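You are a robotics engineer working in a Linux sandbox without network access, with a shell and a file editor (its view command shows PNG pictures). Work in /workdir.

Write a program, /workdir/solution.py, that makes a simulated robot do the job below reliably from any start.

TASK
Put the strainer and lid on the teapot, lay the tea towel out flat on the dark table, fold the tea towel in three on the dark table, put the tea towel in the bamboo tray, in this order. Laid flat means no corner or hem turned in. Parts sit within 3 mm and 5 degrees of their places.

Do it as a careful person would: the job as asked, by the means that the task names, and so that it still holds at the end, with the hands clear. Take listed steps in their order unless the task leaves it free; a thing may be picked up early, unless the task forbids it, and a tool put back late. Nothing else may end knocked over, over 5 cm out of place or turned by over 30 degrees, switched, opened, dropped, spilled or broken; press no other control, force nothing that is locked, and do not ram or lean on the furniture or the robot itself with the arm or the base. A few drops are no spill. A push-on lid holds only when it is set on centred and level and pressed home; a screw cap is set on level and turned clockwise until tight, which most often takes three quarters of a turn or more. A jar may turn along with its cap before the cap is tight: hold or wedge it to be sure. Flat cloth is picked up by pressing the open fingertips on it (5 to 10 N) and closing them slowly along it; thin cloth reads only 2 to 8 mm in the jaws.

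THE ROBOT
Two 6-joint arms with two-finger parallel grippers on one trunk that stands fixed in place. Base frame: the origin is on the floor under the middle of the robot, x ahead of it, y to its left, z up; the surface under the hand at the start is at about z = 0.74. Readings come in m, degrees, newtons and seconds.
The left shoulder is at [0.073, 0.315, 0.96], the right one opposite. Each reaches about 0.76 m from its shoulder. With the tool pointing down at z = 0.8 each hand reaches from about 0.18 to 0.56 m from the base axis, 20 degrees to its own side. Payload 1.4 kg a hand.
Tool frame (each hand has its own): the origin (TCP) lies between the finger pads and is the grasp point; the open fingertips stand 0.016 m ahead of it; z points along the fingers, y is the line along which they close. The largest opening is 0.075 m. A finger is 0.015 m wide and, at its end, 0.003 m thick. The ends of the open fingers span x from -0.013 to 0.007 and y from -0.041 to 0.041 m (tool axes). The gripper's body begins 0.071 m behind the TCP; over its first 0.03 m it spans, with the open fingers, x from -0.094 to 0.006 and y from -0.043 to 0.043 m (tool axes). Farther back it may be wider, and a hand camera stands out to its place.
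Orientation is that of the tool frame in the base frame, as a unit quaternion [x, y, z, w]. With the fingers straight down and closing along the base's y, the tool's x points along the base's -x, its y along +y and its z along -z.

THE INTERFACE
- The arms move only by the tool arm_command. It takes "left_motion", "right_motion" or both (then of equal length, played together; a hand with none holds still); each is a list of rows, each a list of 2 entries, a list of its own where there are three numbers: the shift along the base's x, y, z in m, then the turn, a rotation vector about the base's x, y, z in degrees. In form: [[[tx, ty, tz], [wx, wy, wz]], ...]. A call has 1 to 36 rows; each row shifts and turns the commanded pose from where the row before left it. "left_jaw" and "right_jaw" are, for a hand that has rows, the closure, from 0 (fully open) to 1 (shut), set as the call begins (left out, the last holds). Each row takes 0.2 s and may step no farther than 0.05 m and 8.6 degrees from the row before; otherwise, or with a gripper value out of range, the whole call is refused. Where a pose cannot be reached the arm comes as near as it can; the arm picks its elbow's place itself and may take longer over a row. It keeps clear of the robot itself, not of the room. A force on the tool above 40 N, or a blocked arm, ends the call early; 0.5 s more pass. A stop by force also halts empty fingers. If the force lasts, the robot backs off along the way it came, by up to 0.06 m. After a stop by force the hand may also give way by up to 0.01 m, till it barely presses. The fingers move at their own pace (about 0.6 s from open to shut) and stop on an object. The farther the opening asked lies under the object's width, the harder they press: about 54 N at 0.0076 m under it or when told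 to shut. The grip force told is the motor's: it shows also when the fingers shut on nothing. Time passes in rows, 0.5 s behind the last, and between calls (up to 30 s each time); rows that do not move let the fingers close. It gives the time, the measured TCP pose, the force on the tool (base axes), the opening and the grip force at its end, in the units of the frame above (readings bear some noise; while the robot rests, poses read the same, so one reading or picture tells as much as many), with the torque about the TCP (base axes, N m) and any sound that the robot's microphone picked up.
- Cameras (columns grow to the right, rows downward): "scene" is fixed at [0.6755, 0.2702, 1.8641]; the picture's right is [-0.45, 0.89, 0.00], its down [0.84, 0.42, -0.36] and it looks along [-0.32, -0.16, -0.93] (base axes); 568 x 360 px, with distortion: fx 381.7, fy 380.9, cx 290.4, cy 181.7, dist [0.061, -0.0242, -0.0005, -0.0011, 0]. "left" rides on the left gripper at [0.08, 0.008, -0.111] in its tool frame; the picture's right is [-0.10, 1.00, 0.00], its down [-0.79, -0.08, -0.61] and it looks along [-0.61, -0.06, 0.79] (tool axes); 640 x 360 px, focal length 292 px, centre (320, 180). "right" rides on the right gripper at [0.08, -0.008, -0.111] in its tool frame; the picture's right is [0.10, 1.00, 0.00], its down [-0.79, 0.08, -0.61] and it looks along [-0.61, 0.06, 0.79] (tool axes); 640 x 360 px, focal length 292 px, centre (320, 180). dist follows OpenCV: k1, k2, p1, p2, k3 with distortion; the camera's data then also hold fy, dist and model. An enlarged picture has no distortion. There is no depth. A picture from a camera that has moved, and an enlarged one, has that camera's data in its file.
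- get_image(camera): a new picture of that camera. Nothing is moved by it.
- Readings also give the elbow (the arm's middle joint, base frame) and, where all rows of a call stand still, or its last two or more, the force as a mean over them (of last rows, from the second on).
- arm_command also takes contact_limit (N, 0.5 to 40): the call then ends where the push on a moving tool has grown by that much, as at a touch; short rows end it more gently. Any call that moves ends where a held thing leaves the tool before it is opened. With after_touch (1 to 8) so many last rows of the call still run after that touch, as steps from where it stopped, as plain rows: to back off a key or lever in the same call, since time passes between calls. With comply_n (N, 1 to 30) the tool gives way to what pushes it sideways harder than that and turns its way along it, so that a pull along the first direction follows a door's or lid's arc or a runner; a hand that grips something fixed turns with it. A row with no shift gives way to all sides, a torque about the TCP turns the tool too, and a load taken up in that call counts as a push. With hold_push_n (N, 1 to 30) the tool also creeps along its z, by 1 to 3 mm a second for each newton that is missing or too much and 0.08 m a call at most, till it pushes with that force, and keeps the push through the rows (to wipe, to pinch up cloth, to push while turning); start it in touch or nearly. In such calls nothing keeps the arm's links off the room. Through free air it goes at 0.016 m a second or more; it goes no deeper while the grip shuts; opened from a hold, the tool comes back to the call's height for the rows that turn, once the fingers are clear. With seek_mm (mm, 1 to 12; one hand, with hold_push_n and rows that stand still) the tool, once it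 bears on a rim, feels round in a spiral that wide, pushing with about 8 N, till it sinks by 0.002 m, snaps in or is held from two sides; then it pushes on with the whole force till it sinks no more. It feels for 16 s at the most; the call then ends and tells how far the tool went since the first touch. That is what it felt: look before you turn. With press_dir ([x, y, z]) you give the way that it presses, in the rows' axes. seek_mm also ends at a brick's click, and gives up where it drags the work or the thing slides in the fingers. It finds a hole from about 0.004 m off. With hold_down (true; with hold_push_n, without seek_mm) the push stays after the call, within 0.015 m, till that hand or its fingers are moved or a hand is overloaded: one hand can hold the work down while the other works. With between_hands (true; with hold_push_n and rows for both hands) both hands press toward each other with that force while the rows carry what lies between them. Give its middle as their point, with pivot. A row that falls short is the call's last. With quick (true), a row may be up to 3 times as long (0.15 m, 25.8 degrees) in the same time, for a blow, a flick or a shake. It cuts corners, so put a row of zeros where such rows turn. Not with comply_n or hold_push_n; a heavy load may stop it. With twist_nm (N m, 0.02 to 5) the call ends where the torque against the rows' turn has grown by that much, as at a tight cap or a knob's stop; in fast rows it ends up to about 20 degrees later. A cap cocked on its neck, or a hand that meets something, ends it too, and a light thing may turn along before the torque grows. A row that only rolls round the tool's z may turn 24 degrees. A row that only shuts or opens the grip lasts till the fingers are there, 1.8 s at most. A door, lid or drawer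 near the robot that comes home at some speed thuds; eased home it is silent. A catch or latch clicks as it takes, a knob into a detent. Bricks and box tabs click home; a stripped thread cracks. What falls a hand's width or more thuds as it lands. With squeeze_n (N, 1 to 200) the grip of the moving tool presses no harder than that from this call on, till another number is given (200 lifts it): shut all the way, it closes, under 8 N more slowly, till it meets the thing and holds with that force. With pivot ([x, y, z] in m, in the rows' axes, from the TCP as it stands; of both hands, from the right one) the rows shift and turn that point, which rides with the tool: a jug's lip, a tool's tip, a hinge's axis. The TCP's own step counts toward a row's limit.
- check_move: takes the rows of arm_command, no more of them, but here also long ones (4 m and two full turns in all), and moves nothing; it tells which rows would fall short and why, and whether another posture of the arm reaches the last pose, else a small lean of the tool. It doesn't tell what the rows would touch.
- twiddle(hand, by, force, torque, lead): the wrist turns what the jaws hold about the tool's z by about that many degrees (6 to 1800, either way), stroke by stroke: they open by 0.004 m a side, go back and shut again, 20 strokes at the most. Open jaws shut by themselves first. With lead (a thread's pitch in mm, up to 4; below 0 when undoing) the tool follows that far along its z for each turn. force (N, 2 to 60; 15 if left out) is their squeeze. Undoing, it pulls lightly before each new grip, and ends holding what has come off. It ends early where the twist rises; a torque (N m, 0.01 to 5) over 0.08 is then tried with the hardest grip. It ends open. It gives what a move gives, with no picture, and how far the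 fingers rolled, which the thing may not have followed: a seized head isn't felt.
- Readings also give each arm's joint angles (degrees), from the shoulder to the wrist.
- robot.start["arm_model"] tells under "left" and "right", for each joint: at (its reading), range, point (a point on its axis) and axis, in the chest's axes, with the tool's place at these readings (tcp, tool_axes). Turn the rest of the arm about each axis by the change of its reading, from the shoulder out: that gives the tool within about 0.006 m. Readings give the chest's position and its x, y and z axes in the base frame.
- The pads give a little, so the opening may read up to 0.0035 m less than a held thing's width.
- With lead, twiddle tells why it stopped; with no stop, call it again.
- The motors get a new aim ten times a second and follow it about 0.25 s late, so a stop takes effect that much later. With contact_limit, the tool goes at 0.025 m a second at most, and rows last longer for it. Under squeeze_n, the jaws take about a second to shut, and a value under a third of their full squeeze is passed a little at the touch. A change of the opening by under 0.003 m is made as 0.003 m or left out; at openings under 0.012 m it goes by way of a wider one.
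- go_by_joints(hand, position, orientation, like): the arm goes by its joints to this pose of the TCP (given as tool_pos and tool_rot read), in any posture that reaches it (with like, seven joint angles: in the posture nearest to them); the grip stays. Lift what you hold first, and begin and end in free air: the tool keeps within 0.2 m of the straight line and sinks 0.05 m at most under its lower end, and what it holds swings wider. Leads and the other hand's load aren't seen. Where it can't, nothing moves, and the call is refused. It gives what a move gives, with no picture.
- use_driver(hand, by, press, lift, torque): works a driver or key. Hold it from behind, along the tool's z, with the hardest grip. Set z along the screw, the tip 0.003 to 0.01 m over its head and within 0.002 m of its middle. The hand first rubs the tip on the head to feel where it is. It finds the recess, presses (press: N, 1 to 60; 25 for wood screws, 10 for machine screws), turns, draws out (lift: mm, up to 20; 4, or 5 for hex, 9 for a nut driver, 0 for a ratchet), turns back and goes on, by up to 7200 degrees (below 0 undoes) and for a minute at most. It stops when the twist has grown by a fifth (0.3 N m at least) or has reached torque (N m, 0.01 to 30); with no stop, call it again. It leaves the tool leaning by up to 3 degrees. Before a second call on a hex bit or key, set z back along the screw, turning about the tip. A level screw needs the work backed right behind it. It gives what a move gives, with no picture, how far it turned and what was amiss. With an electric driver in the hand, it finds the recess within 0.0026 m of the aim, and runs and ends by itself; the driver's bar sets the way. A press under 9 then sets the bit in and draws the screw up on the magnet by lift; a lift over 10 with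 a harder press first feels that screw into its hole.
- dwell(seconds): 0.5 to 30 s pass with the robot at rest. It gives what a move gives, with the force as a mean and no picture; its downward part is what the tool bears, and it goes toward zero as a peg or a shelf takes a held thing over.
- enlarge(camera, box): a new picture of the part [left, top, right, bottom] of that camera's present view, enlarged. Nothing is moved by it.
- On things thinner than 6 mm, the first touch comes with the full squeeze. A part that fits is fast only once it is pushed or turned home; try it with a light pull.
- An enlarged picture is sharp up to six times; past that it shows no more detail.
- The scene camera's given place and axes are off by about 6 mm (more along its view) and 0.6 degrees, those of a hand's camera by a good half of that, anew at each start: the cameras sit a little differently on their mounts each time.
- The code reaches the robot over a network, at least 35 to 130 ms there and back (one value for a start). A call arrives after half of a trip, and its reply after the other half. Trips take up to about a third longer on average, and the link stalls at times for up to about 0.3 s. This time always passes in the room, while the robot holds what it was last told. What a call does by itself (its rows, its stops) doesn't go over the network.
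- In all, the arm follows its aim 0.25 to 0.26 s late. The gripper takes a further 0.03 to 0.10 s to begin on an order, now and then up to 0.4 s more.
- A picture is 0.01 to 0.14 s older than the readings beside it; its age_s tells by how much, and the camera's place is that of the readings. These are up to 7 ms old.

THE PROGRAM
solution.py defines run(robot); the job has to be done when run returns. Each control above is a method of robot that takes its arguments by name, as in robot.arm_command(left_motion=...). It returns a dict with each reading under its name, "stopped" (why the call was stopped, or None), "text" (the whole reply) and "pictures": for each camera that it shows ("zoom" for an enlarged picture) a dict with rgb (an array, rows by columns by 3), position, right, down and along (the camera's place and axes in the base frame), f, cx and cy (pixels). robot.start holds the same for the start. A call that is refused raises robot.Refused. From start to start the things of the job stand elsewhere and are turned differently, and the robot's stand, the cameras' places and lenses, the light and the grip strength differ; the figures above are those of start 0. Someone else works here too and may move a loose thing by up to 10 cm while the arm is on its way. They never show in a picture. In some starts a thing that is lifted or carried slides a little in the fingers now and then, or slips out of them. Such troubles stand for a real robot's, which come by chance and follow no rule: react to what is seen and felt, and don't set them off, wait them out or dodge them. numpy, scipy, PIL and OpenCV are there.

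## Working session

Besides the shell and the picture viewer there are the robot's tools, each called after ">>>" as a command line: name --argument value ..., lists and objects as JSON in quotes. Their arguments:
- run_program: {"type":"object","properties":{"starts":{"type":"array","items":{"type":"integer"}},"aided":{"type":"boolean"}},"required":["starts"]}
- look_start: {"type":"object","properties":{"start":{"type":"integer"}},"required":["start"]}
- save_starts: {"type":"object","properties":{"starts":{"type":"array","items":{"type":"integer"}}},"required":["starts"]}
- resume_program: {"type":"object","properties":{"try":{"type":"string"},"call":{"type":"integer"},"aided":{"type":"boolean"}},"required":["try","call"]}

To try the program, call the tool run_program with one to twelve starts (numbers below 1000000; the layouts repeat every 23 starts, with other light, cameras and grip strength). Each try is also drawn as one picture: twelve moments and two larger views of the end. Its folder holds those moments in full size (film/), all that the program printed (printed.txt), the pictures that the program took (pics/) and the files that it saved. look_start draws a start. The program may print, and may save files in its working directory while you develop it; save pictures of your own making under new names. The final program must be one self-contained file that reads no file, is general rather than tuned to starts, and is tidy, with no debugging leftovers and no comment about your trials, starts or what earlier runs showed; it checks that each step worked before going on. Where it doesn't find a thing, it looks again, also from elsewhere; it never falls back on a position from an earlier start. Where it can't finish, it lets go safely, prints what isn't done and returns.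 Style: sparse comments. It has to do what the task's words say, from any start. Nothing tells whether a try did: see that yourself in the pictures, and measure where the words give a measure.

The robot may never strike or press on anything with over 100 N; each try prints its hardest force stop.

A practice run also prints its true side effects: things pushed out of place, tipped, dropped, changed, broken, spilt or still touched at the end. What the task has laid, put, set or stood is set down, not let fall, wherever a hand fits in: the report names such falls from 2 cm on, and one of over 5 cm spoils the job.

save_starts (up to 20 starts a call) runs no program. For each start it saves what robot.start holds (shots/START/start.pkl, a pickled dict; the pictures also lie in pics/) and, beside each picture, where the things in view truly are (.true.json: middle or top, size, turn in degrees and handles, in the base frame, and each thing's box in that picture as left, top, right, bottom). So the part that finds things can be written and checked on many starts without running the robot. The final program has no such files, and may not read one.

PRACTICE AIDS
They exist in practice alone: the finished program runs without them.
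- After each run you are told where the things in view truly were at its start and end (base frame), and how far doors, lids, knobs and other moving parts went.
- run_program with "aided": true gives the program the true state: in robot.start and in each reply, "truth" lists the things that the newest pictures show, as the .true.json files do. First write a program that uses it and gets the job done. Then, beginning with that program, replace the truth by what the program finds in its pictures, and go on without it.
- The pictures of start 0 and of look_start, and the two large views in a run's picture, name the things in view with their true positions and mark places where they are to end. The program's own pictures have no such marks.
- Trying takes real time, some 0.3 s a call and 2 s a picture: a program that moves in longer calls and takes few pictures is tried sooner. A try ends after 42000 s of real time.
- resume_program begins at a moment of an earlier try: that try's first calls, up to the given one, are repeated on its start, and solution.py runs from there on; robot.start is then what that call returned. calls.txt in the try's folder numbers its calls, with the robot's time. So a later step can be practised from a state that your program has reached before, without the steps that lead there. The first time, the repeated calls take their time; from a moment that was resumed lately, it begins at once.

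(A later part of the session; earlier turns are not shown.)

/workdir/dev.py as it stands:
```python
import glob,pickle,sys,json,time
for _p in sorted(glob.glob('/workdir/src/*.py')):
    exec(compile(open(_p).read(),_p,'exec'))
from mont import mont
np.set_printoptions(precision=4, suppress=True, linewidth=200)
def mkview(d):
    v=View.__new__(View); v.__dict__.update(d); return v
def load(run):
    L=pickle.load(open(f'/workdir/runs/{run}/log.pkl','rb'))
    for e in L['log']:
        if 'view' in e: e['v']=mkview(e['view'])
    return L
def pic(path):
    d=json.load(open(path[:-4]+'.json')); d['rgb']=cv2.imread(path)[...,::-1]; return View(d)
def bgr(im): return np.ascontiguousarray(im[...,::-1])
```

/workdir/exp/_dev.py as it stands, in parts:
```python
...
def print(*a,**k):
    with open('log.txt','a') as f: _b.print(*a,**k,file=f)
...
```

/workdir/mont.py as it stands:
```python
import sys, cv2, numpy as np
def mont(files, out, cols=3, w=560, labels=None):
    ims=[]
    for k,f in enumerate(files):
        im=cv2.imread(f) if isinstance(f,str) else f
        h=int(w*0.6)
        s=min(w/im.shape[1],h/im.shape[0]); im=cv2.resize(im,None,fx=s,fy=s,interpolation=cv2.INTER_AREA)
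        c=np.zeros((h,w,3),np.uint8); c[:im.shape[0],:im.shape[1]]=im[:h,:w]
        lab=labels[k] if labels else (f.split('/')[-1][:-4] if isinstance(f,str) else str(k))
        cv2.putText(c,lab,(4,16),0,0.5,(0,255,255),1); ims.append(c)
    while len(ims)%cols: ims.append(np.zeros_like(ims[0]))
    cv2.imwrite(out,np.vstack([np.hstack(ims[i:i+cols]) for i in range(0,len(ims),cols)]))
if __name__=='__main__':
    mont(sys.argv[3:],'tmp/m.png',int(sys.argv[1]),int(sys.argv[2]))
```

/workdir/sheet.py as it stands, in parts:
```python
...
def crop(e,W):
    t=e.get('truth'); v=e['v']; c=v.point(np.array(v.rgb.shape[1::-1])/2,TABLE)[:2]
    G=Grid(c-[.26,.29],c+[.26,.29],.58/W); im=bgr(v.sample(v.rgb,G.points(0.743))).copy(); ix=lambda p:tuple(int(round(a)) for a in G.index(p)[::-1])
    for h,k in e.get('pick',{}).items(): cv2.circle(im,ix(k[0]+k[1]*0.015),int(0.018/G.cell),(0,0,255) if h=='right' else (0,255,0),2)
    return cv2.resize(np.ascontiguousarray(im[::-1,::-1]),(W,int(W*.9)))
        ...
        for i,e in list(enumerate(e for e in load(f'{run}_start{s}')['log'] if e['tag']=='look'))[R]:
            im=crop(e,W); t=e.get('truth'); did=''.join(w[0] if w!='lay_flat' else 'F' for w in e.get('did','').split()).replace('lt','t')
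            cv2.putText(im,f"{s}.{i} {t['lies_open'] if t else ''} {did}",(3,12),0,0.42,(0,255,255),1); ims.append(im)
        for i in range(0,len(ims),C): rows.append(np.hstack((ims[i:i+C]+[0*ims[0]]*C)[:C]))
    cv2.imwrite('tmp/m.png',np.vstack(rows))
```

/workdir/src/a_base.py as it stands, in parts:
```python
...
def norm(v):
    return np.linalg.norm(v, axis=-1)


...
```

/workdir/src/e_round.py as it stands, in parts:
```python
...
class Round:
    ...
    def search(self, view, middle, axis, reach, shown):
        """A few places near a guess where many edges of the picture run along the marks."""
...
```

```bash
cd /workdir && cat > t43.py <<'E'
# pinch stats by style and truth corner
from dev import *
import re,collections,glob,sys
st=collections.defaultdict(list)
for d in sorted(glob.glob(f'runs/{sys.argv[1]}_start*')):
    L=load(d[5:])['log']; looks=[e for e in L if e['tag']=='look']; i=-1
    for l in open(d+'/log.txt'):
        m=re.match(r'LOOK (\d+) ',l)
        if m: i=int(m[1])
        m=re.search(r"SHUT (\w) z=([\d.]+) F=(-?\d+) lean=(\d+) open=(\d+) w=(-?[\d.]+) \((\d), (?:np.str_\()?'(\w)'\)?, (\w+)\)",l)
        if m and 'pick' in looks[i] and looks[i].get('truth'):
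            h='left' if m[1]=='l' else 'right'; c=looks[i]['pick'][h]; tc=np.array(looks[i]['truth']['own_corners'])[:,:2]
            d2=norm(tc-c[0]); k=d2.argmin() if d2.min()<.045 else -1
            if float(m[3])<4: continue
            st[(m[8],'odd' if k in(1,3) else 'even' if k in (0,2) else 'none',m[9])].append((int(m[7]),float(m[6])))
for k in sorted(st): v=st[k]; print(k,f"{sum(w>=.8 for _,w in v)}/{len(v)}",' '.join(f"{'' if n==0 else str(n)+':'}{w:.1f}" for n,w in v)[:150])
E
python3 t43.py 020; for s in 254 256 258 260 261 262 265 268 272 273 274; do grep -H "STOP\|!!" runs/020_start$s/moves.txt | sed -e 's/runs.020_start//; s/.moves.txt//; s/lag=[^]]*]//g; s/z=[^]]*]//g; s/  */ /g' | cut -c1-330; done
```

```text
('B', 'even', 'False') 64/66 1.5 1.9 1.9 3.7 2.7 2.5 3.2 2.2 2.2 2.2 1.8 2.2 2.2 9.6 1.8 2.7 2.7 1.5 2.7 2.3 1.9 2.3 0.0 2.0 2.0 2.5 2.2 2.8 1.7 2.0 2.5 0.0 2.2 2.0 7.8 2.5 2.3 1.
('B', 'even', 'True') 38/40 1.9 1.9 2.2 2.4 2.2 1.6 2.4 2.2 2.2 2.2 2.3 1.5 0.0 2.2 2.4 2.2 2.5 2.5 2.0 1.7 1.7 1.7 1.5 1.7 1.9 1.7 2.2 2.5 1.5 1.9 2.6 1.0 2.2 2.6 1.9 0.0 2.6 2.
('B', 'none', 'False') 10/11 7.7 2.5 2.5 1.8 3.0 2.9 0.0 2.7 3.9 3.6 1.6
('B', 'none', 'True') 2/2 2.2 2.6
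('B', 'odd', 'False') 18/18 2.2 3.4 6.1 2.2 3.5 2.2 2.0 1.7 1.7 1.7 2.5 2.9 1.7 2.3 1.9 1.9 2.3 2.7
('B', 'odd', 'True') 17/34 2.2 0.0 1.5 1.6 2.2 0.0 1.6 1.9 1.3 0.0 1.0 0.0 1.8 1.4 0.0 0.4 0.0 0.0 0.0 1.8 2.0 0.6 1.1 0.4 0.2 0.6 0.6 2.2 1.9 1.9 1.9 0.0 0.0 0.0
('D', 'even', 'False') 3/3 3:1.5 3.3 1:2.0
('D', 'even', 'True') 2/2 1:2.3 1:1.6
('D', 'odd', 'True') 3/6 1:0.0 2:0.0 1:1.7 2:0.0 1:2.2 1:1.6
('P', 'even', 'False') 2/3 2:2.2 2:0.0 1.5
('P', 'even', 'True') 1/1 2.0
('P', 'odd', 'True') 3/3 1:2.1 3:2.4 1:2.3
('Q', 'odd', 'True') 5/7 2:1.2 2:1.1 1:1.5 1:0.0 1:2.0 3:0.0 1:1.9
('R', 'none', 'False') 1/1 1:2.2
('R', 'odd', 'True') 3/4 1:2.7 2:1.5 1:0.0 1:1.9
('S', 'odd', 'False') 1/1 2.9
('S', 'odd', 'True') 0/4 1:0.4 3:0.0 1:0.0 1:0.0
('T', 'even', 'False') 1/2 1:0.0 1.5
('T', 'even', 'True') 1/1 1.8
('T', 'odd', 'True') 3/5 1:2.5 2:2.3 1:0.0 2:0.0 2:2.1
254:57 t=100 n=8 | l tip=[ 0.383 -0.36 1.226] F=[-3. 7. -2.] w=1.9/54 !!left hand out of reach, approached as far as the arm can: row 7 (row 7: the arm is stretched; short by 0.004 m and 1.0 degrees)
254:58 t=100 n=2 | l tip=[ 0.383 -0.361 1.224] F=[-0. 0. 0.] w=1.9/54 !!left hand out of reach, approached as far as the arm can: row 1 (row 1: the arm is stretched; short by 0.018 m and 5.0 degrees)
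254:59 t=101 n=2 | l tip=[ 0.384 -0.362 1.223] F=[-1. 0. 1.] w=1.9/54 !!left hand out of reach, approached as far as the arm can: row 1 (row 1: the arm is stretched; short by 0.017 m and 5.0 degrees)
254:72 t=133 n=10 | l tip=[ 0.379 -0.37 1.214] F=[-1. 4. 0.] w=1.9/55 !!left hand out of reach, approached as far as the arm can: row 10 (row 10: the arm is stretched; short by 0.028 m and 8.0 degrees)
254:73 t=134 n=2 | l tip=[ 0.38 -0.368 1.219] F=[ 0. -0. -1.] w=1.9/55 !!left hand out of reach, approached as far as the arm can: row 1 (row 1: the arm is stretched; short by 0.018 m and 5.0 degrees)
254:74 t=135 n=2 | l tip=[ 0.38 -0.369 1.217] F=[-2. 3. 1.] w=1.9/55 !!left hand out of reach, approached as far as the arm can: row 1 (row 1: the arm is stretched; short by 0.015 m and 4.0 degrees)
254:87 t=162 n=8 | l tip=[ 0.384 -0.368 1.222] F=[-5. 8. -1.] w=1.5/60 !!left hand out of reach, approached as far as the arm can: row 7 (row 7: the arm is stretched; short by 0.007 m and 2.0 degrees)
254:88 t=163 n=2 | l tip=[ 0.386 -0.367 1.225] F=[ 0. -1. 1.] w=1.5/60 !!left hand out of reach, approached as far as the arm can: row 1 (row 1: the arm is stretched; short by 0.015 m and 5.0 degrees)
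254:89 t=164 n=2 | l tip=[ 0.387 -0.37 1.216] F=[-0. -0. -0.] w=1.5/60 !!left hand out of reach, approached as far as the arm can: row 1 (row 1: the arm is stretched; short by 0.014 m and 5.0 degrees)
254:148 t=279 n=27 | l tip=[0.523 0.064 0.871] F=[-10. 6. -0.] w=37.2/0 | r tip=[ 0.362 -0.268 0.86 ] F=[-6. -2. 0.] w=37.2/0 !!left hand out of reach, approached as far as the arm can: row 27 (row 27: joint 4 at its end (1 is at the shoulder); short by 0.006 m and 1.0 degrees)
254:171 t=317 n=6 | l tip=[0.509 0.038 0.757] F=[1. 0. 1.] w=37.5/0 | r tip=[ 0.288 -0.031 0.761] F=[1. 0. 2.] w=37.5/0 !!right hand out of reach, approached as far as the arm can: row 1 (row 1: the arm would meet the robot's body; short by 0.006 m and 0.0 degrees)
254:176 t=321 n=5 | l tip=[0.503 0.03 0.749] F=[-9. 5. 0.] w=38.1/0 | r tip=[ 0.289 -0.03 0.76 ] F=[-1. -2. 2.] w=38.1/0 !!right hand out of reach, approached as far as the arm can: row 1 (row 1: the arm would meet the robot's body; short by 0.009 m and 0.0 degrees)
254:188 t=339 n=1 | l tip=[0.393 0.031 1.168] F=[ 1. -0. 0.] w=52.7/0 !!left hand out of reach, approached as far as the arm can: row 1 (row 1: the arm can't take that pose from this posture; short by 0.0 m and 3.0 degrees)
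256:68 t=106 n=1 | l tip=[0.372 0.072 1.16 ] F=[ 4. -5. 6.] w=1.5/52 | r tip=[ 0.367 -0.326 1.155] F=[-3. 2. -4.] w=1.6/52 !!right hand out of reach, approached as far as the arm can: row 1 (row 1: joint 4 at its end (1 is at the shoulder); short by 0.012 m and 0.0 degrees)
256:126 t=204 n=24 | l tip=[ 0.326 -0.241 0.867] F=[-4. 7. 1.] w=37.5/0 | r tip=[ 0.505 -0.435 0.865] F=[-11. 4. -2.] w=37.2/0 !!left hand out of reach, approached as far as the arm can: row 24 (row 24: the arm can't take that pose from this posture; short by 0.007 m and 2.0 degrees)
256:185 t=308 n=17 | l tip=[0.527 0.022 0.882] F=[-7. 3. -1.] w=37.5/0 | r tip=[ 0.316 -0.131 0.864] F=[ 0. -1. 3.] w=37.2/0 !!left hand out of reach, approached as far as the arm can: row 17 (row 17: joint 4 at its end (1 is at the shoulder); short by 0.02 m and 8.0 degrees)
256:210 t=348 n=2 | l tip=[0.254 0.007 0.741] F=[ 0. 0. 11.] w=2.2/52 | r tip=[ 0.26 -0.255 0.742] F=[-2. -0. 30.] w=1.3/52 STOP stopped in row 1 (right hand): the force on the tool passed its limit at 43 N (the readings are from after the stop); the commanded pose is now the measured one
256:216 t=357 n=11 | l tip=[ 0.69 -0.006 1.155] F=[ 1. -2. 1.] w=2.4/52 | r tip=[ 0.694 -0.269 1.162] F=[ 1. -0. 1.] w=0.0/40 STOP stopped in row 11 (right hand): the held thing left the tool; the commanded pose is now the measured one
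258:62 t=97 n=1 | l tip=[0.39 0.037 0.746] F=[0. 0. 0.] w=0.0/42 STOP stopped in row 1 (left hand): the held thing left the tool; the commanded pose is now the measured one
258:192 t=334 n=1 | l tip=[0.286 0.03 0.743] F=[-1. 0. 0.] w=0.0/25 STOP stopped in row 1 (left hand): the held thing left the tool; the commanded pose is now the measured one
260:53 t=87 n=15 | l tip=[0.566 0.113 0.878] F=[-6. 1. 2.] w=38.0/0 | r tip=[ 0.381 -0.032 0.867] F=[-6. -6. -1.] w=37.2/0 !!left hand out of reach, approached as far as the arm can: row 15 (row 15: joint 4 at its end (1 is at the shoulder); short by 0.007 m and 2.0 degrees)
260:82 t=129 n=4 | l tip=[0.288 0.069 0.74 ] F=[-0. 1. 10.] w=37.6/0 | r tip=[ 0.31 -0.157 0.738] F=[ 1. -0. 17.] w=37.2/0 !!left hand out of reach, approached as far as the arm can: row 4 (row 4: the arm would meet the robot's body; short by 0.01 m and 0.0 degrees)
260:162 t=269 n=19 | l tip=[ 0.336 -0.197 0.761] F=[-3. 6. 3.] w=38.0/0 !!left hand out of reach, approached as far as the arm can: row 9 (row 9: the arm can't take that pose from this posture; short by 0.002 m and 6.0 degrees)
260:187 t=310 n=3 | r tip=[ 0.308 -0.171 0.737] F=[ 0. 0. -1.] w=37.2/0 STOP stopped in row 3 (right hand): the force on the tool passed its limit at 40 N (the readings are from after the stop); the commanded pose is now the measured one
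265:106 t=179 n=14 | l tip=[0.482 0.154 1.152] F=[ 0. -1. -0.] w=1.9/56 | r tip=[ 0.486 -0.126 1.162] F=[ 1. -0. 1.] w=0.0/13 STOP stopped in row 4 (right hand): the held thing left the tool; the commanded pose is now the measured one
265:228 t=376 n=12 | l tip=[0.748 0.161 1.155] F=[-1. -0. 1.] w=2.1/56 | r tip=[ 0.748 -0.132 1.163] F=[0. 0. 1.] w=0.0/40 STOP stopped in row 10 (right hand): the held thing left the tool; the commanded pose is now the measured one
268:85 t=130 n=6 | l tip=[ 0.525 -0.042 0.744] F=[ 5. -2. 6.] w=37.2/0 | r tip=[ 0.318 -0.178 0.74 ] F=[-1. 1. 15.] w=37.5/0 !!right hand out of reach, approached as far as the arm can: row 5 (row 5: the arm would meet the robot's body; short by 0.004 m and 0.0 degrees)
268:110 t=168 n=5 | l tip=[ 0.254 -0.086 0.742] F=[-0. 1. 4.] w=38.1/0 | r tip=[ 0.282 -0.344 0.741] F=[-1. -1. 8.] w=37.2/0 !!left hand out of reach, approached as far as the arm can: row 3 (row 3: the arm would meet the robot's body; short by 0.004 m and 0.0 degrees)
268:130 t=200 n=5 | l tip=[ 0.276 -0.087 0.761] F=[-3. 6. 2.] w=36.9/0 | r tip=[ 0.292 -0.333 0.751] F=[-1. -0. 2.] w=37.2/0 !!left hand out of reach, approached as far as the arm can: row 1 (row 1: the arm would meet the robot's body; short by 0.007 m and 0.0 degrees)
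268:155 t=241 n=5 | l tip=[ 0.273 -0.089 0.743] F=[-0. -0. -2.] w=37.5/0 | r tip=[ 0.28 -0.349 0.741] F=[-0. 0. 0.] w=37.8/0 STOP stopped in row 4 (right hand): the force on the tool passed its limit at 40 N (the readings are from after the stop); the commanded pose is now the measured one
272:130 t=218 n=4 | l tip=[0.268 0.132 0.739] F=[ 0. -1. 18.] w=37.7/0 | r tip=[ 0.26 -0.135 0.739] F=[ 1. 2. 11.] w=37.7/0 !!right hand out of reach, approached as far as the arm can: row 4 (row 4: the arm would meet the robot's body; short by 0.006 m and 0.0 degrees)
273:57 t=93 n=11 | l tip=[ 0.264 -0.144 0.803] F=[-0. 0. -0.] w=0.0/44 | r tip=[ 0.358 -0.576 0.804] F=[ 1. -0. -1.] w=1.9/57 STOP stopped in row 3 (left hand): the held thing left the tool; the commanded pose is now the measured one
273:115 t=193 n=8 | l tip=[ 0.498 -0.079 0.76 ] F=[-12. 11. 14.] w=37.4/0 | r tip=[ 0.294 -0.221 0.737] F=[0. 0. 1.] w=37.8/0 !!right hand out of reach, approached as far as the arm can: row 6 (row 6: the arm would meet the robot's body; short by 0.004 m and 0.0 degrees)
273:118 t=196 n=11 | l tip=[ 0.463 -0.063 0.816] F=[ 0. -0. 0.] w=0.0/41 | r tip=[ 0.294 -0.236 0.864] F=[ 1. -0. 0.] w=1.6/57 STOP stopped in row 4 (left hand): the held thing left the tool; the commanded pose is now the measured one
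273:154 t=257 n=5 | l tip=[ 0.485 -0.063 0.74 ] F=[-8. 5. 5.] w=37.1/0 | r tip=[ 0.325 -0.242 0.738] F=[0. 0. 1.] w=37.4/0 !!right hand out of reach, approached as far as the arm can: row 3 (row 3: the arm would meet the robot's body; short by 0.004 m and 0.0 degrees)
273:157 t=260 n=1 | r tip=[ 0.323 -0.243 0.739] F=[ 0. 0. -2.] w=0.0/40 !!right hand out of reach, approached as far as the arm can: row 1 (row 1: the arm would meet the robot's body; short by 0.011 m and 0.0 degrees)
273:159 t=262 n=4 | r tip=[ 0.332 -0.243 0.735] F=[-0. -1. 0.] w=34.9/0 STOP stopped in row 4 (right hand): the force on the tool passed its limit at 40 N (the readings are from after the stop); the commanded pose is now the measured one
```

```bash
cd /workdir && cat dev.py; cat > t44.py <<'E'
from dev import *
import glob,sys
ims=[]
for d in sorted(glob.glob('runs/020_start*')):
    L=load(d[5:])['log']; last=None
    for e in L:
        if e['tag']=='look': last=e
        if e['tag']=='hand' and last.get('truth'):
            tc=np.array(last['truth']['own_corners'])[:,:2]; c=last['pick'][e['hand']]; k=norm(tc-c[0]).argmin()
            im=cv2.resize(bgr(e['v'].rgb),(256,144)); cv2.putText(im,f"{d[-3:]} c{k} {e['kind'][1]} w{e['w']*1000:.1f}",(3,14),0,.5,(0,255,255),1)
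            ims.append((k%2,str(e['kind'][1]),e['w']>.0008,im))
sel=[]
for key in [(0,'B',True),(1,'B',True),(1,'B',False)]: sel+=[i[3] for i in ims if i[:3]==key][:7]
sel+=[i[3] for i in ims if i[1] in 'PQ' and i[2]][:7]; sel+=[i[3] for i in ims if i[1] in 'TD' and i[2]][:7]
cv2.imwrite('tmp/m.png',np.vstack([np.hstack((sel[i:i+7]+[0*sel[0]]*7)[:7]) for i in range(0,len(sel),7)]))
E
python3 t44.py
```

```text
import glob,pickle,sys,json,time
for _p in sorted(glob.glob('/workdir/src/*.py')):
    exec(compile(open(_p).read(),_p,'exec'))
from mont import mont
np.set_printoptions(precision=4, suppress=True, linewidth=200)
def mkview(d):
    v=View.__new__(View); v.__dict__.update(d); return v
def load(run):
    L=pickle.load(open(f'/workdir/runs/{run}/log.pkl','rb'))
    for e in L['log']:
        if 'view' in e: e['v']=mkview(e['view'])
    return L
def pic(path):
    d=json.load(open(path[:-4]+'.json')); d['rgb']=cv2.imread(path)[...,::-1]; return View(d)
def bgr(im): return np.ascontiguousarray(im[...,::-1])Traceback (most recent call last):
  File "/workdir/t44.py", line 9, in <module>
    tc=np.array(last['truth']['own_corners'])[:,:2]; c=last['pick'][e['hand']]; k=norm(tc-c[0]).argmin()
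                                                       ~~~~^^^^^^^^
KeyError: 'pick'
```

View /workdir/tmp/m.png

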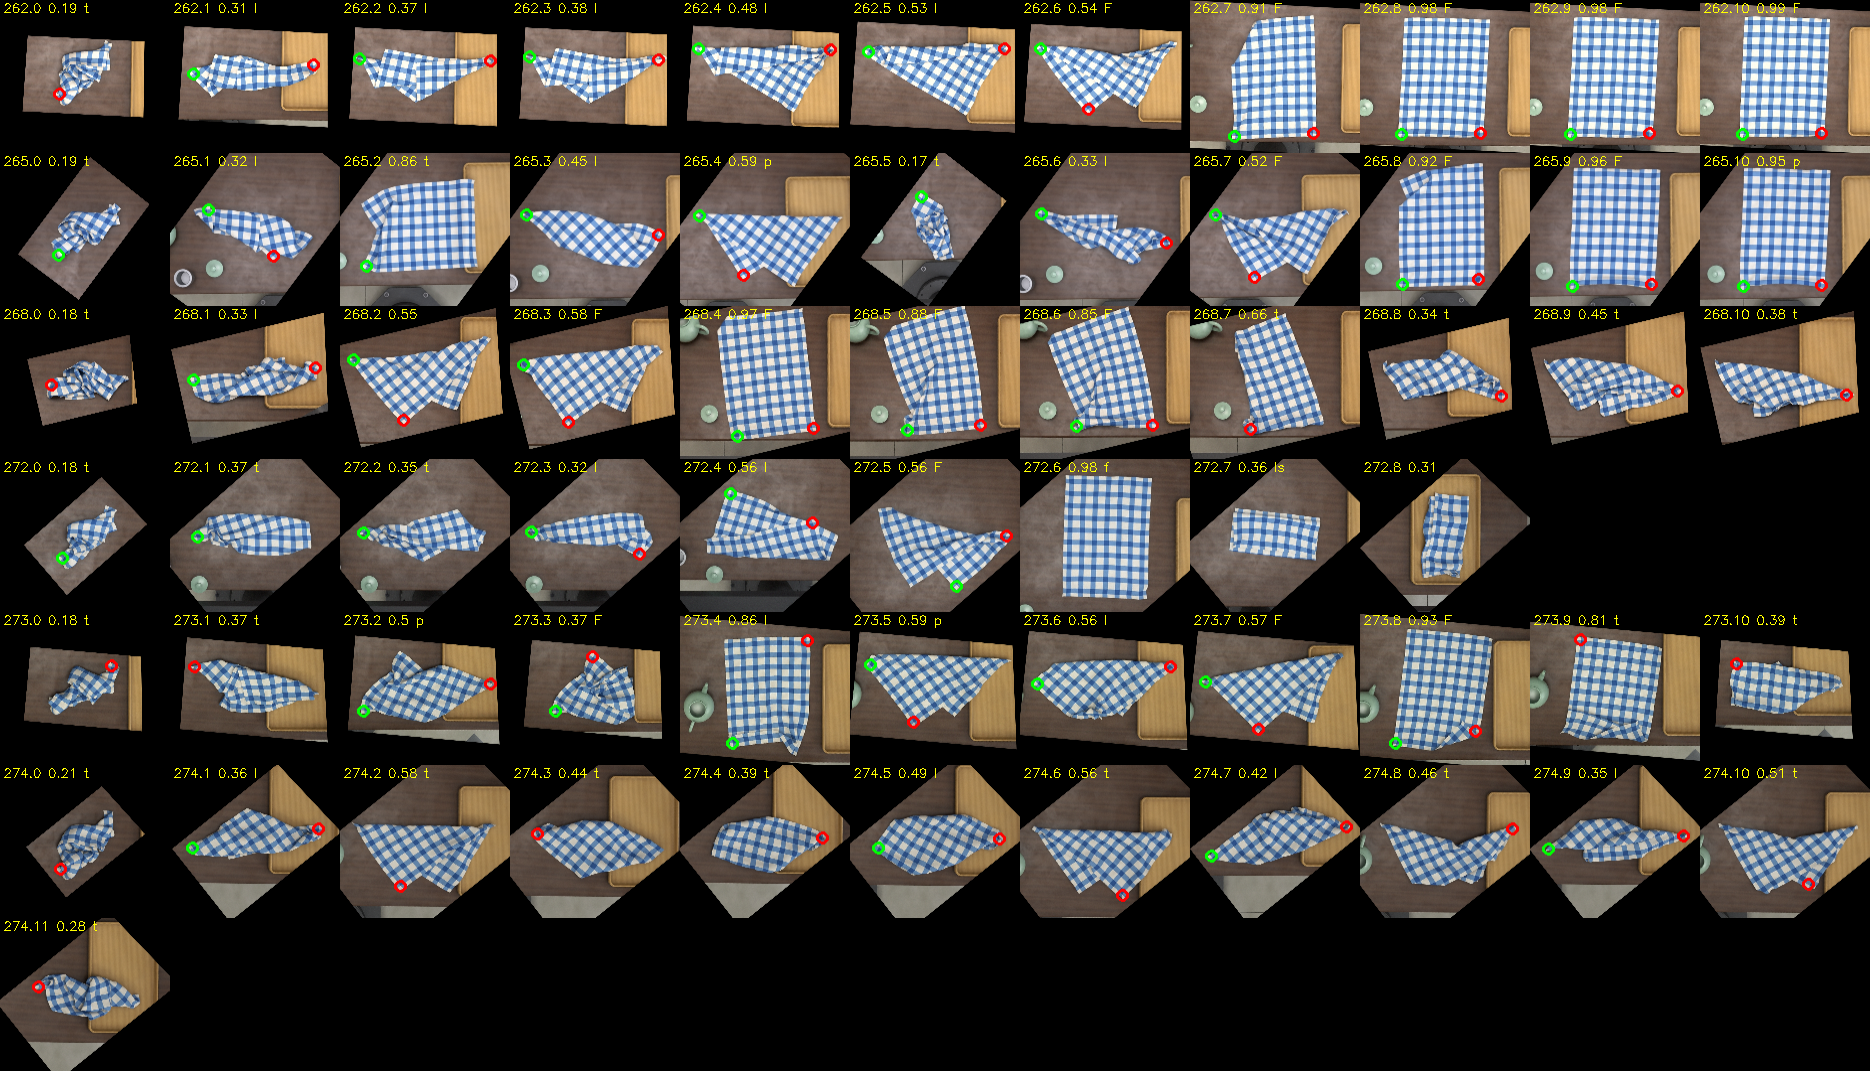

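```bash
cd /workdir && sed -i "s/if e\['tag'\]=='hand' and last.get('truth'):/if e['tag']=='hand' and last.get('truth') and 'pick' in last:/" t44.py && python3 t44.py && echo ok
```

```text
ok
```

View /workdir/tmp/m.png

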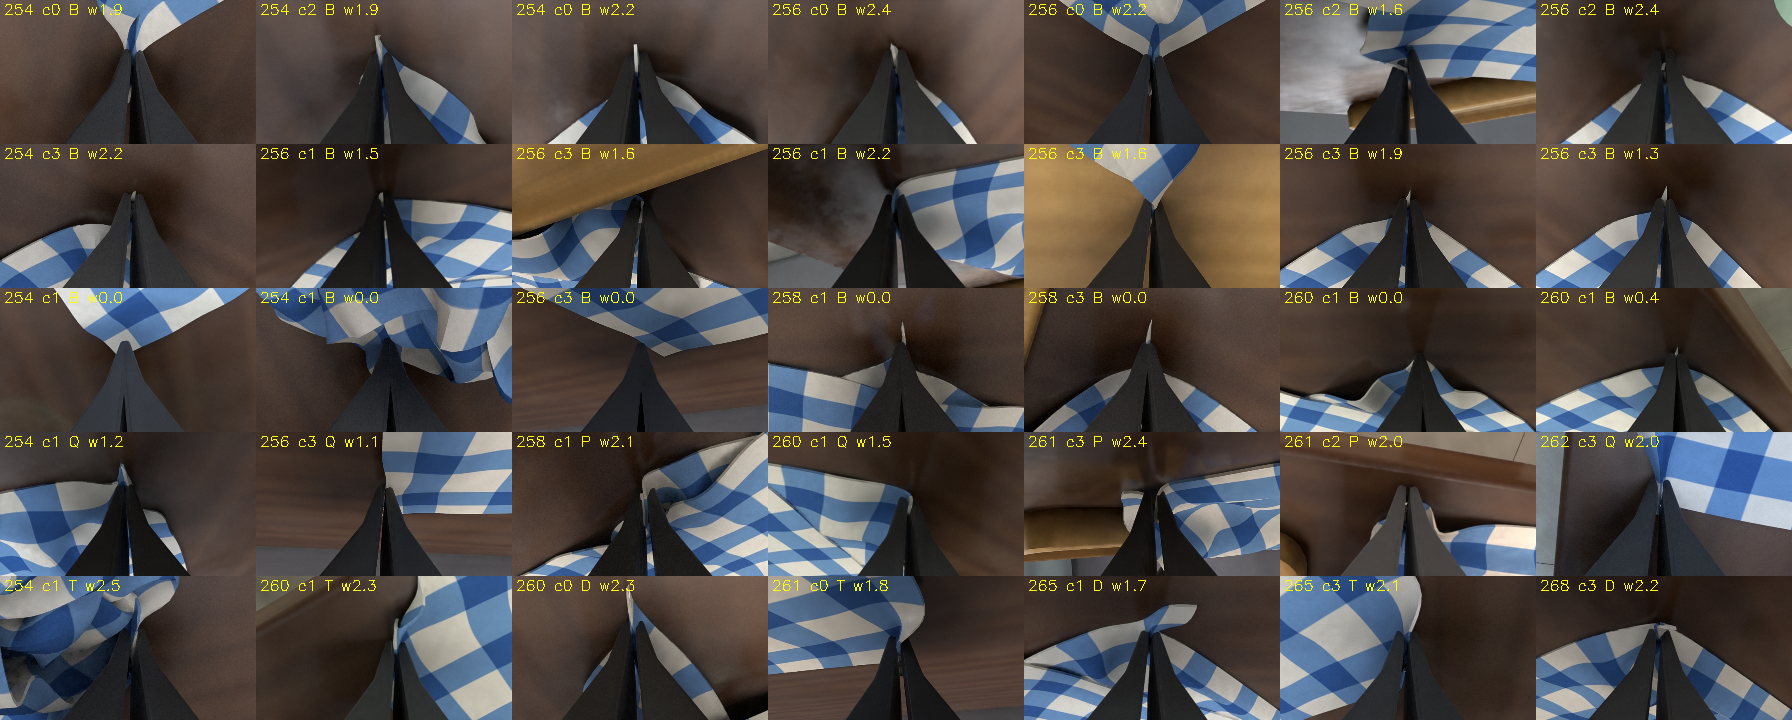

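```bash
cd /workdir && cat > t45.py <<'E'
# every lay_flat: before, hung, low, after
from dev import *
from sheet import crop
import glob,sys,re
run=sys.argv[1]; want=sys.argv[2:]; rows=[]; W=230
for d in sorted(glob.glob(f'runs/{run}_start*')):
    L=load(d[5:])['log']; idx=[i for i,e in enumerate(L) if e['tag']=='look']
    shut={}; i=-1
    for l in open(d+'/log.txt'):
        m=re.match(r'LOOK (\d+) ',l)
        if m: i=int(m[1])
        m=re.search(r"SHUT (\w) .*w=(-?[\d.]+) \((\d), (?:np.str_\()?'(\w)'",l)
        if m: shut.setdefault(i,{})[m[1]]=m[4]+m[2]
    for n,(a,b) in enumerate(zip(idx,idx[1:])):
        if 'lay_flat' not in L[a].get('did',''): continue
        tc=np.array(L[a]['truth']['own_corners'])[:,:2]; ks=[int(norm(tc-c[0]).argmin()) for c in L[a]['pick'].values()]
        t=L[b]['truth']; oc=np.array(t['own_corners'])
        print(d[-3:],n,shut.get(n),ks,L[a]['truth']['lies_open'],'->',t['lies_open'],'x',oc[:,0].round(2),'near',round(L[b]['room']['near'],3),'top',t['top_z'])
        if f'{d[-3:]}.{n}' in want:
            ims=[crop(L[a],W)]+[cv2.resize(bgr(e['v'].rgb),(330,int(W*.9))) for e in L[a:b] if e['tag'] in('~hung','~low')]+[crop(L[b],W)]
            cv2.putText(ims[0],f'{d[-3:]}.{n} {shut.get(n)}',(3,12),0,.42,(0,255,255),1); rows.append(np.hstack(ims[:1]+ims[2:]))
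if rows:
    rows+=[0*rows[0]]*(len(rows)%2); cv2.imwrite('tmp/m.png',np.vstack([np.hstack(rows[i:i+2]) for i in range(0,len(rows),2)]))
E
python3 t45.py 020 256.5 256.6 261.3 261.4 261.5 261.8 262.7 265.8 268.4 273.7
```

```text
256 3 {'l': 'B2.2', 'r': 'B2.2'} [1, 0] 0.57 -> 0.78 x [0.22 0.29 0.6  0.64] near 0.188 top 0.769
256 5 {'l': 'B1.6', 'r': 'B1.6'} [2, 3] 0.56 -> 0.93 x [0.61 0.66 0.26 0.24] near 0.188 top 0.769
256 6 {'l': 'B2.4', 'r': 'B6.1'} [2, 3] 0.93 -> 0.92 x [0.6  0.64 0.24 0.2 ] near 0.188 top 0.769
256 8 {'l': 'B2.2', 'r': 'B1.9'} [2, 3] 0.55 -> 0.8 x [0.66 0.53 0.25 0.25] near 0.188 top 0.773
260 2 {'l': 'B1.5', 'r': 'Q1.5'} [0, 1] 0.56 -> 0.69 x [0.31 0.31 0.73 0.67] near 0.28 top 0.775
260 3 {'l': 'B2.7', 'r': 'T2.3'} [0, 1] 0.69 -> 0.72 x [0.27 0.29 0.7  0.64] near 0.28 top 0.77
260 7 {'l': 'R1.5', 'r': 'B2.3'} [3, 2] 0.54 -> 0.62 x [0.68 0.62 0.32 0.32] near 0.278 top 0.78
261 3 {'l': 'P2.4', 'r': 'B2.0'} [3, 2] 0.57 -> 0.95 x [0.7 0.7 0.3 0.3] near 0.288 top 0.755
261 4 {'l': 'B2.2', 'r': 'P2.0'} [3, 2] 0.95 -> 0.82 x [0.67 0.67 0.33 0.32] near 0.288 top 0.76
261 5 {'l': 'B3.5', 'r': 'D3.3'} [3, 2] 0.82 -> 0.81 x [0.64 0.65 0.3  0.31] near 0.288 top 0.759
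261 6 {'l': 'B2.2', 'r': 'T1.5'} [3, 2] 0.81 -> 0.8 x [0.63 0.68 0.35 0.35] near 0.288 top 0.765
261 7 {'l': 'B2.0', 'r': 'B2.0'} [3, 2] 0.8 -> 0.74 x [0.6  0.62 0.38 0.38] near 0.288 top 0.761
261 8 {'l': 'T1.8', 'r': 'B1.8'} [0, 1] 0.74 -> 0.89 x [0.28 0.36 0.68 0.69] near 0.288 top 0.769
262 6 {'l': 'B2.0', 'r': 'B2.0'} [2, 3] 0.54 -> 0.91 x [0.67 0.56 0.24 0.26] near 0.264 top 0.759
262 7 {'l': 'B2.0', 'r': 'Q2.0'} [2, 3] 0.91 -> 0.98 x [0.67 0.67 0.26 0.27] near 0.26 top 0.755
262 8 {'l': 'B1.7', 'r': 'B1.7'} [2, 3] 0.98 -> 0.98 x [0.67 0.67 0.26 0.27] near 0.26 top 0.756
262 9 {'l': 'B1.7', 'r': 'B1.7'} [2, 3] 0.98 -> 0.99 x [0.67 0.67 0.26 0.27] near 0.26 top 0.755
265 7 {'l': 'B2.3', 'r': 'T2.1'} [2, 3] 0.52 -> 0.92 x [0.72 0.66 0.3  0.31] near 0.292 top 0.762
265 8 {'l': 'B1.9', 'r': 'B2.5'} [2, 3] 0.92 -> 0.96 x [0.71 0.72 0.31 0.31] near 0.292 top 0.755
265 9 {'l': 'B1.7', 'r': 'B2.9'} [2, 3] 0.96 -> 0.95 x [0.72 0.73 0.32 0.32] near 0.286 top 0.755
268 3 {'l': 'B2.8', 'r': 'R1.9'} [2, 3] 0.58 -> 0.97 x [0.67 0.61 0.24 0.26] near 0.242 top 0.76
268 4 {'l': 'B2.5', 'r': 'B2.2'} [2, 3] 0.97 -> 0.88 x [0.68 0.57 0.27 0.27] near 0.242 top 0.773
268 5 {'l': 'B1.9', 'r': 'D2.2'} [2, 3] 0.88 -> 0.85 x [0.67 0.55 0.26 0.26] near 0.242 top 0.78
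268 6 {'l': 'B3.4', 'r': 'B1.9'} [2, 3] 0.85 -> 0.66 x [0.64 0.5  0.28 0.28] near 0.242 top 0.771
272 5 {'l': 'B1.9', 'r': 'B1.9'} [2, 3] 0.56 -> 0.98 x [0.66 0.67 0.26 0.26] near 0.184 top 0.748
273 3 {'l': 'B2.2', 'r': 'Q1.9'} [2, 3] 0.37 -> 0.86 x [0.62 0.61 0.28 0.21] near 0.206 top 0.767
273 7 {'l': 'B1.9', 'r': 'D1.6'} [2, 3] 0.57 -> 0.93 x [0.6  0.64 0.24 0.32] near 0.206 top 0.759
273 8 {'l': 'B2.6', 'r': 'B1.6'} [2, 3] 0.93 -> 0.81 x [0.52 0.56 0.23 0.28] near 0.206 top 0.764
```

View /workdir/tmp/m.png

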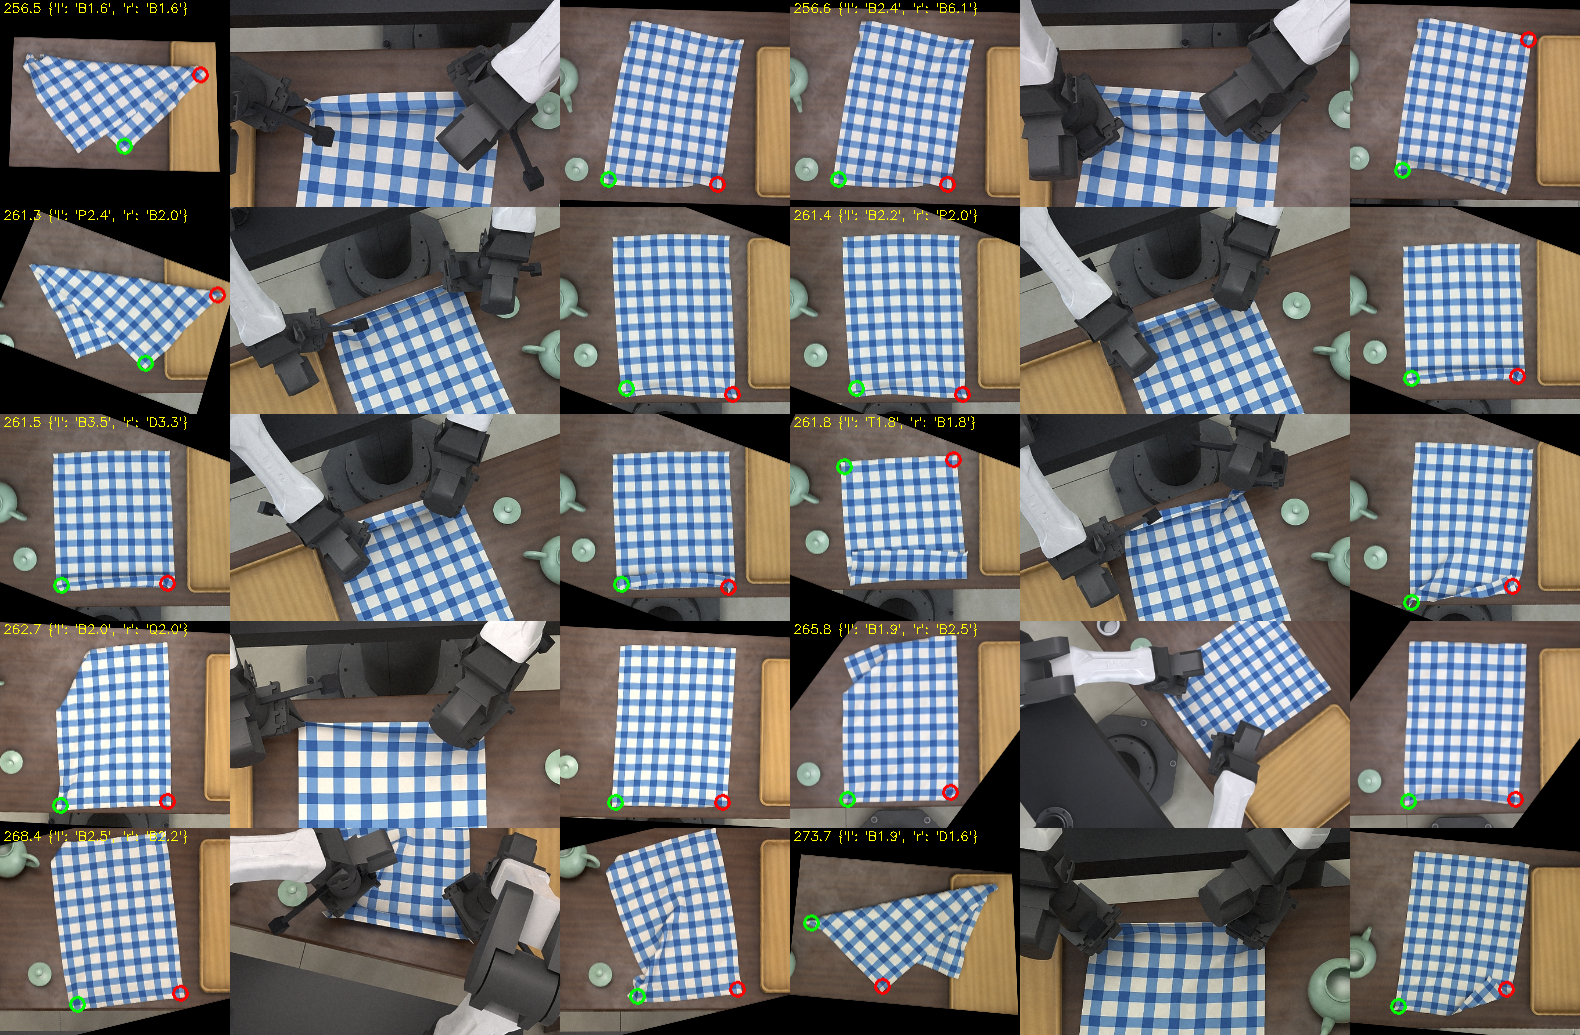

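```bash
cd /workdir && tail -14 runs/020_start272/log.txt | cut -c1-220; python3 - <<'E'
from dev import *
L=load('020_start272')['log']
i=[k for k,e in enumerate(L) if e['tag']=='look'][6]
es=[e for e in L[i:] if e['tag']!='hand']; print([e['tag'] for e in es]); print(es[-1]['truth']); print(es[2]['truth'])
ims=[cv2.resize(bgr(e['v'].rgb),(568,357)) for e in es][1:]
p=sorted(glob.glob('runs/020_start253/pics/*scene*.png')); print(p)
ims.append(cv2.resize(cv2.imread(p[-1]),(568,357)))
cv2.imwrite('tmp/m.png',np.vstack([np.hstack((ims[i:i+3]+[0*ims[0]]*3)[:3]) for i in range(0,len(ims),3)]))
E
```

```text
    SHUT r z=0.739 F=11 lean=11 open=38 w=1.9 (0, 'B', True)
LOOK 6h t=226 real=2487 call=136 area=0.081 box=[0.381 0.281] faults=None 
    truth [[0.49, -0.15, 0.749], [0.52, 0.137, 0.742], [0.263, 0.138, 0.979], [0.251, -0.147, 0.974]] open 0.56 top 0.991
   fold -> True t 232.6
LOOK 7 t=236 real=2610 call=142 area=0.044 box=[0.301 0.151] faults=None 
    truth [[0.488, -0.154, 0.745], [0.522, 0.137, 0.744], [0.384, 0.146, 0.753], [0.353, -0.135, 0.752]] open 0.36 top 0.76
    SHUT r z=0.736 F=11 lean=2 open=75 w=7.4 
[pinched] t=246.3  | r: [ 0.413 -0.109  0.737] F=[ 2.  1. 10.] w=7.4
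[hung] t=249.3  | r: [ 0.416 -0.069  1.055] F=[8. 1. 5.] w=7.0
   lay -> None t 259.1
   stow -> True t 259.1
LOOK 8 t=262 real=3015 call=158 area=0.038 box=[0.29 0.15] faults=None 
    truth [[0.249, -0.407, 0.761], [0.473, -0.419, 0.747], [0.534, -0.326, 0.756], [0.256, -0.294, 0.753]] open 0.31 top 0.774
DONE
['look', 'held', 'look', '~pinched', '~hung', 'look']
{'name': 'tea towel', 'centre': [0.381, -0.357, 0.754], 'corners': [[0.521, -0.435, 0.761], [0.52, -0.305, 0.756], [0.247, -0.288, 0.747], [0.249, -0.407, 0.761]], 'top_z': 0.774, 'own_corners': [[0.249, -0.407, 0.761], [0.473, -0.419, 0.747], [0.534, -0.326, 0.756], [0.256, -0.294, 0.753]], 'lies_open': 0.31}
{'name': 'tea towel', 'centre': [0.431, 0.0, 0.743], 'corners': [[0.488, -0.154, 0.745], [0.522, 0.137, 0.744], [0.377, 0.157, 0.741], [0.345, -0.138, 0.75]], 'top_z': 0.76, 'own_corners': [[0.488, -0.154, 0.745], [0.522, 0.137, 0.744], [0.384, 0.146, 0.753], [0.353, -0.135, 0.752]], 'lies_open': 0.36}
['runs/020_start253/pics/000_scene.png', 'runs/020_start253/pics/002_scene.png']
```

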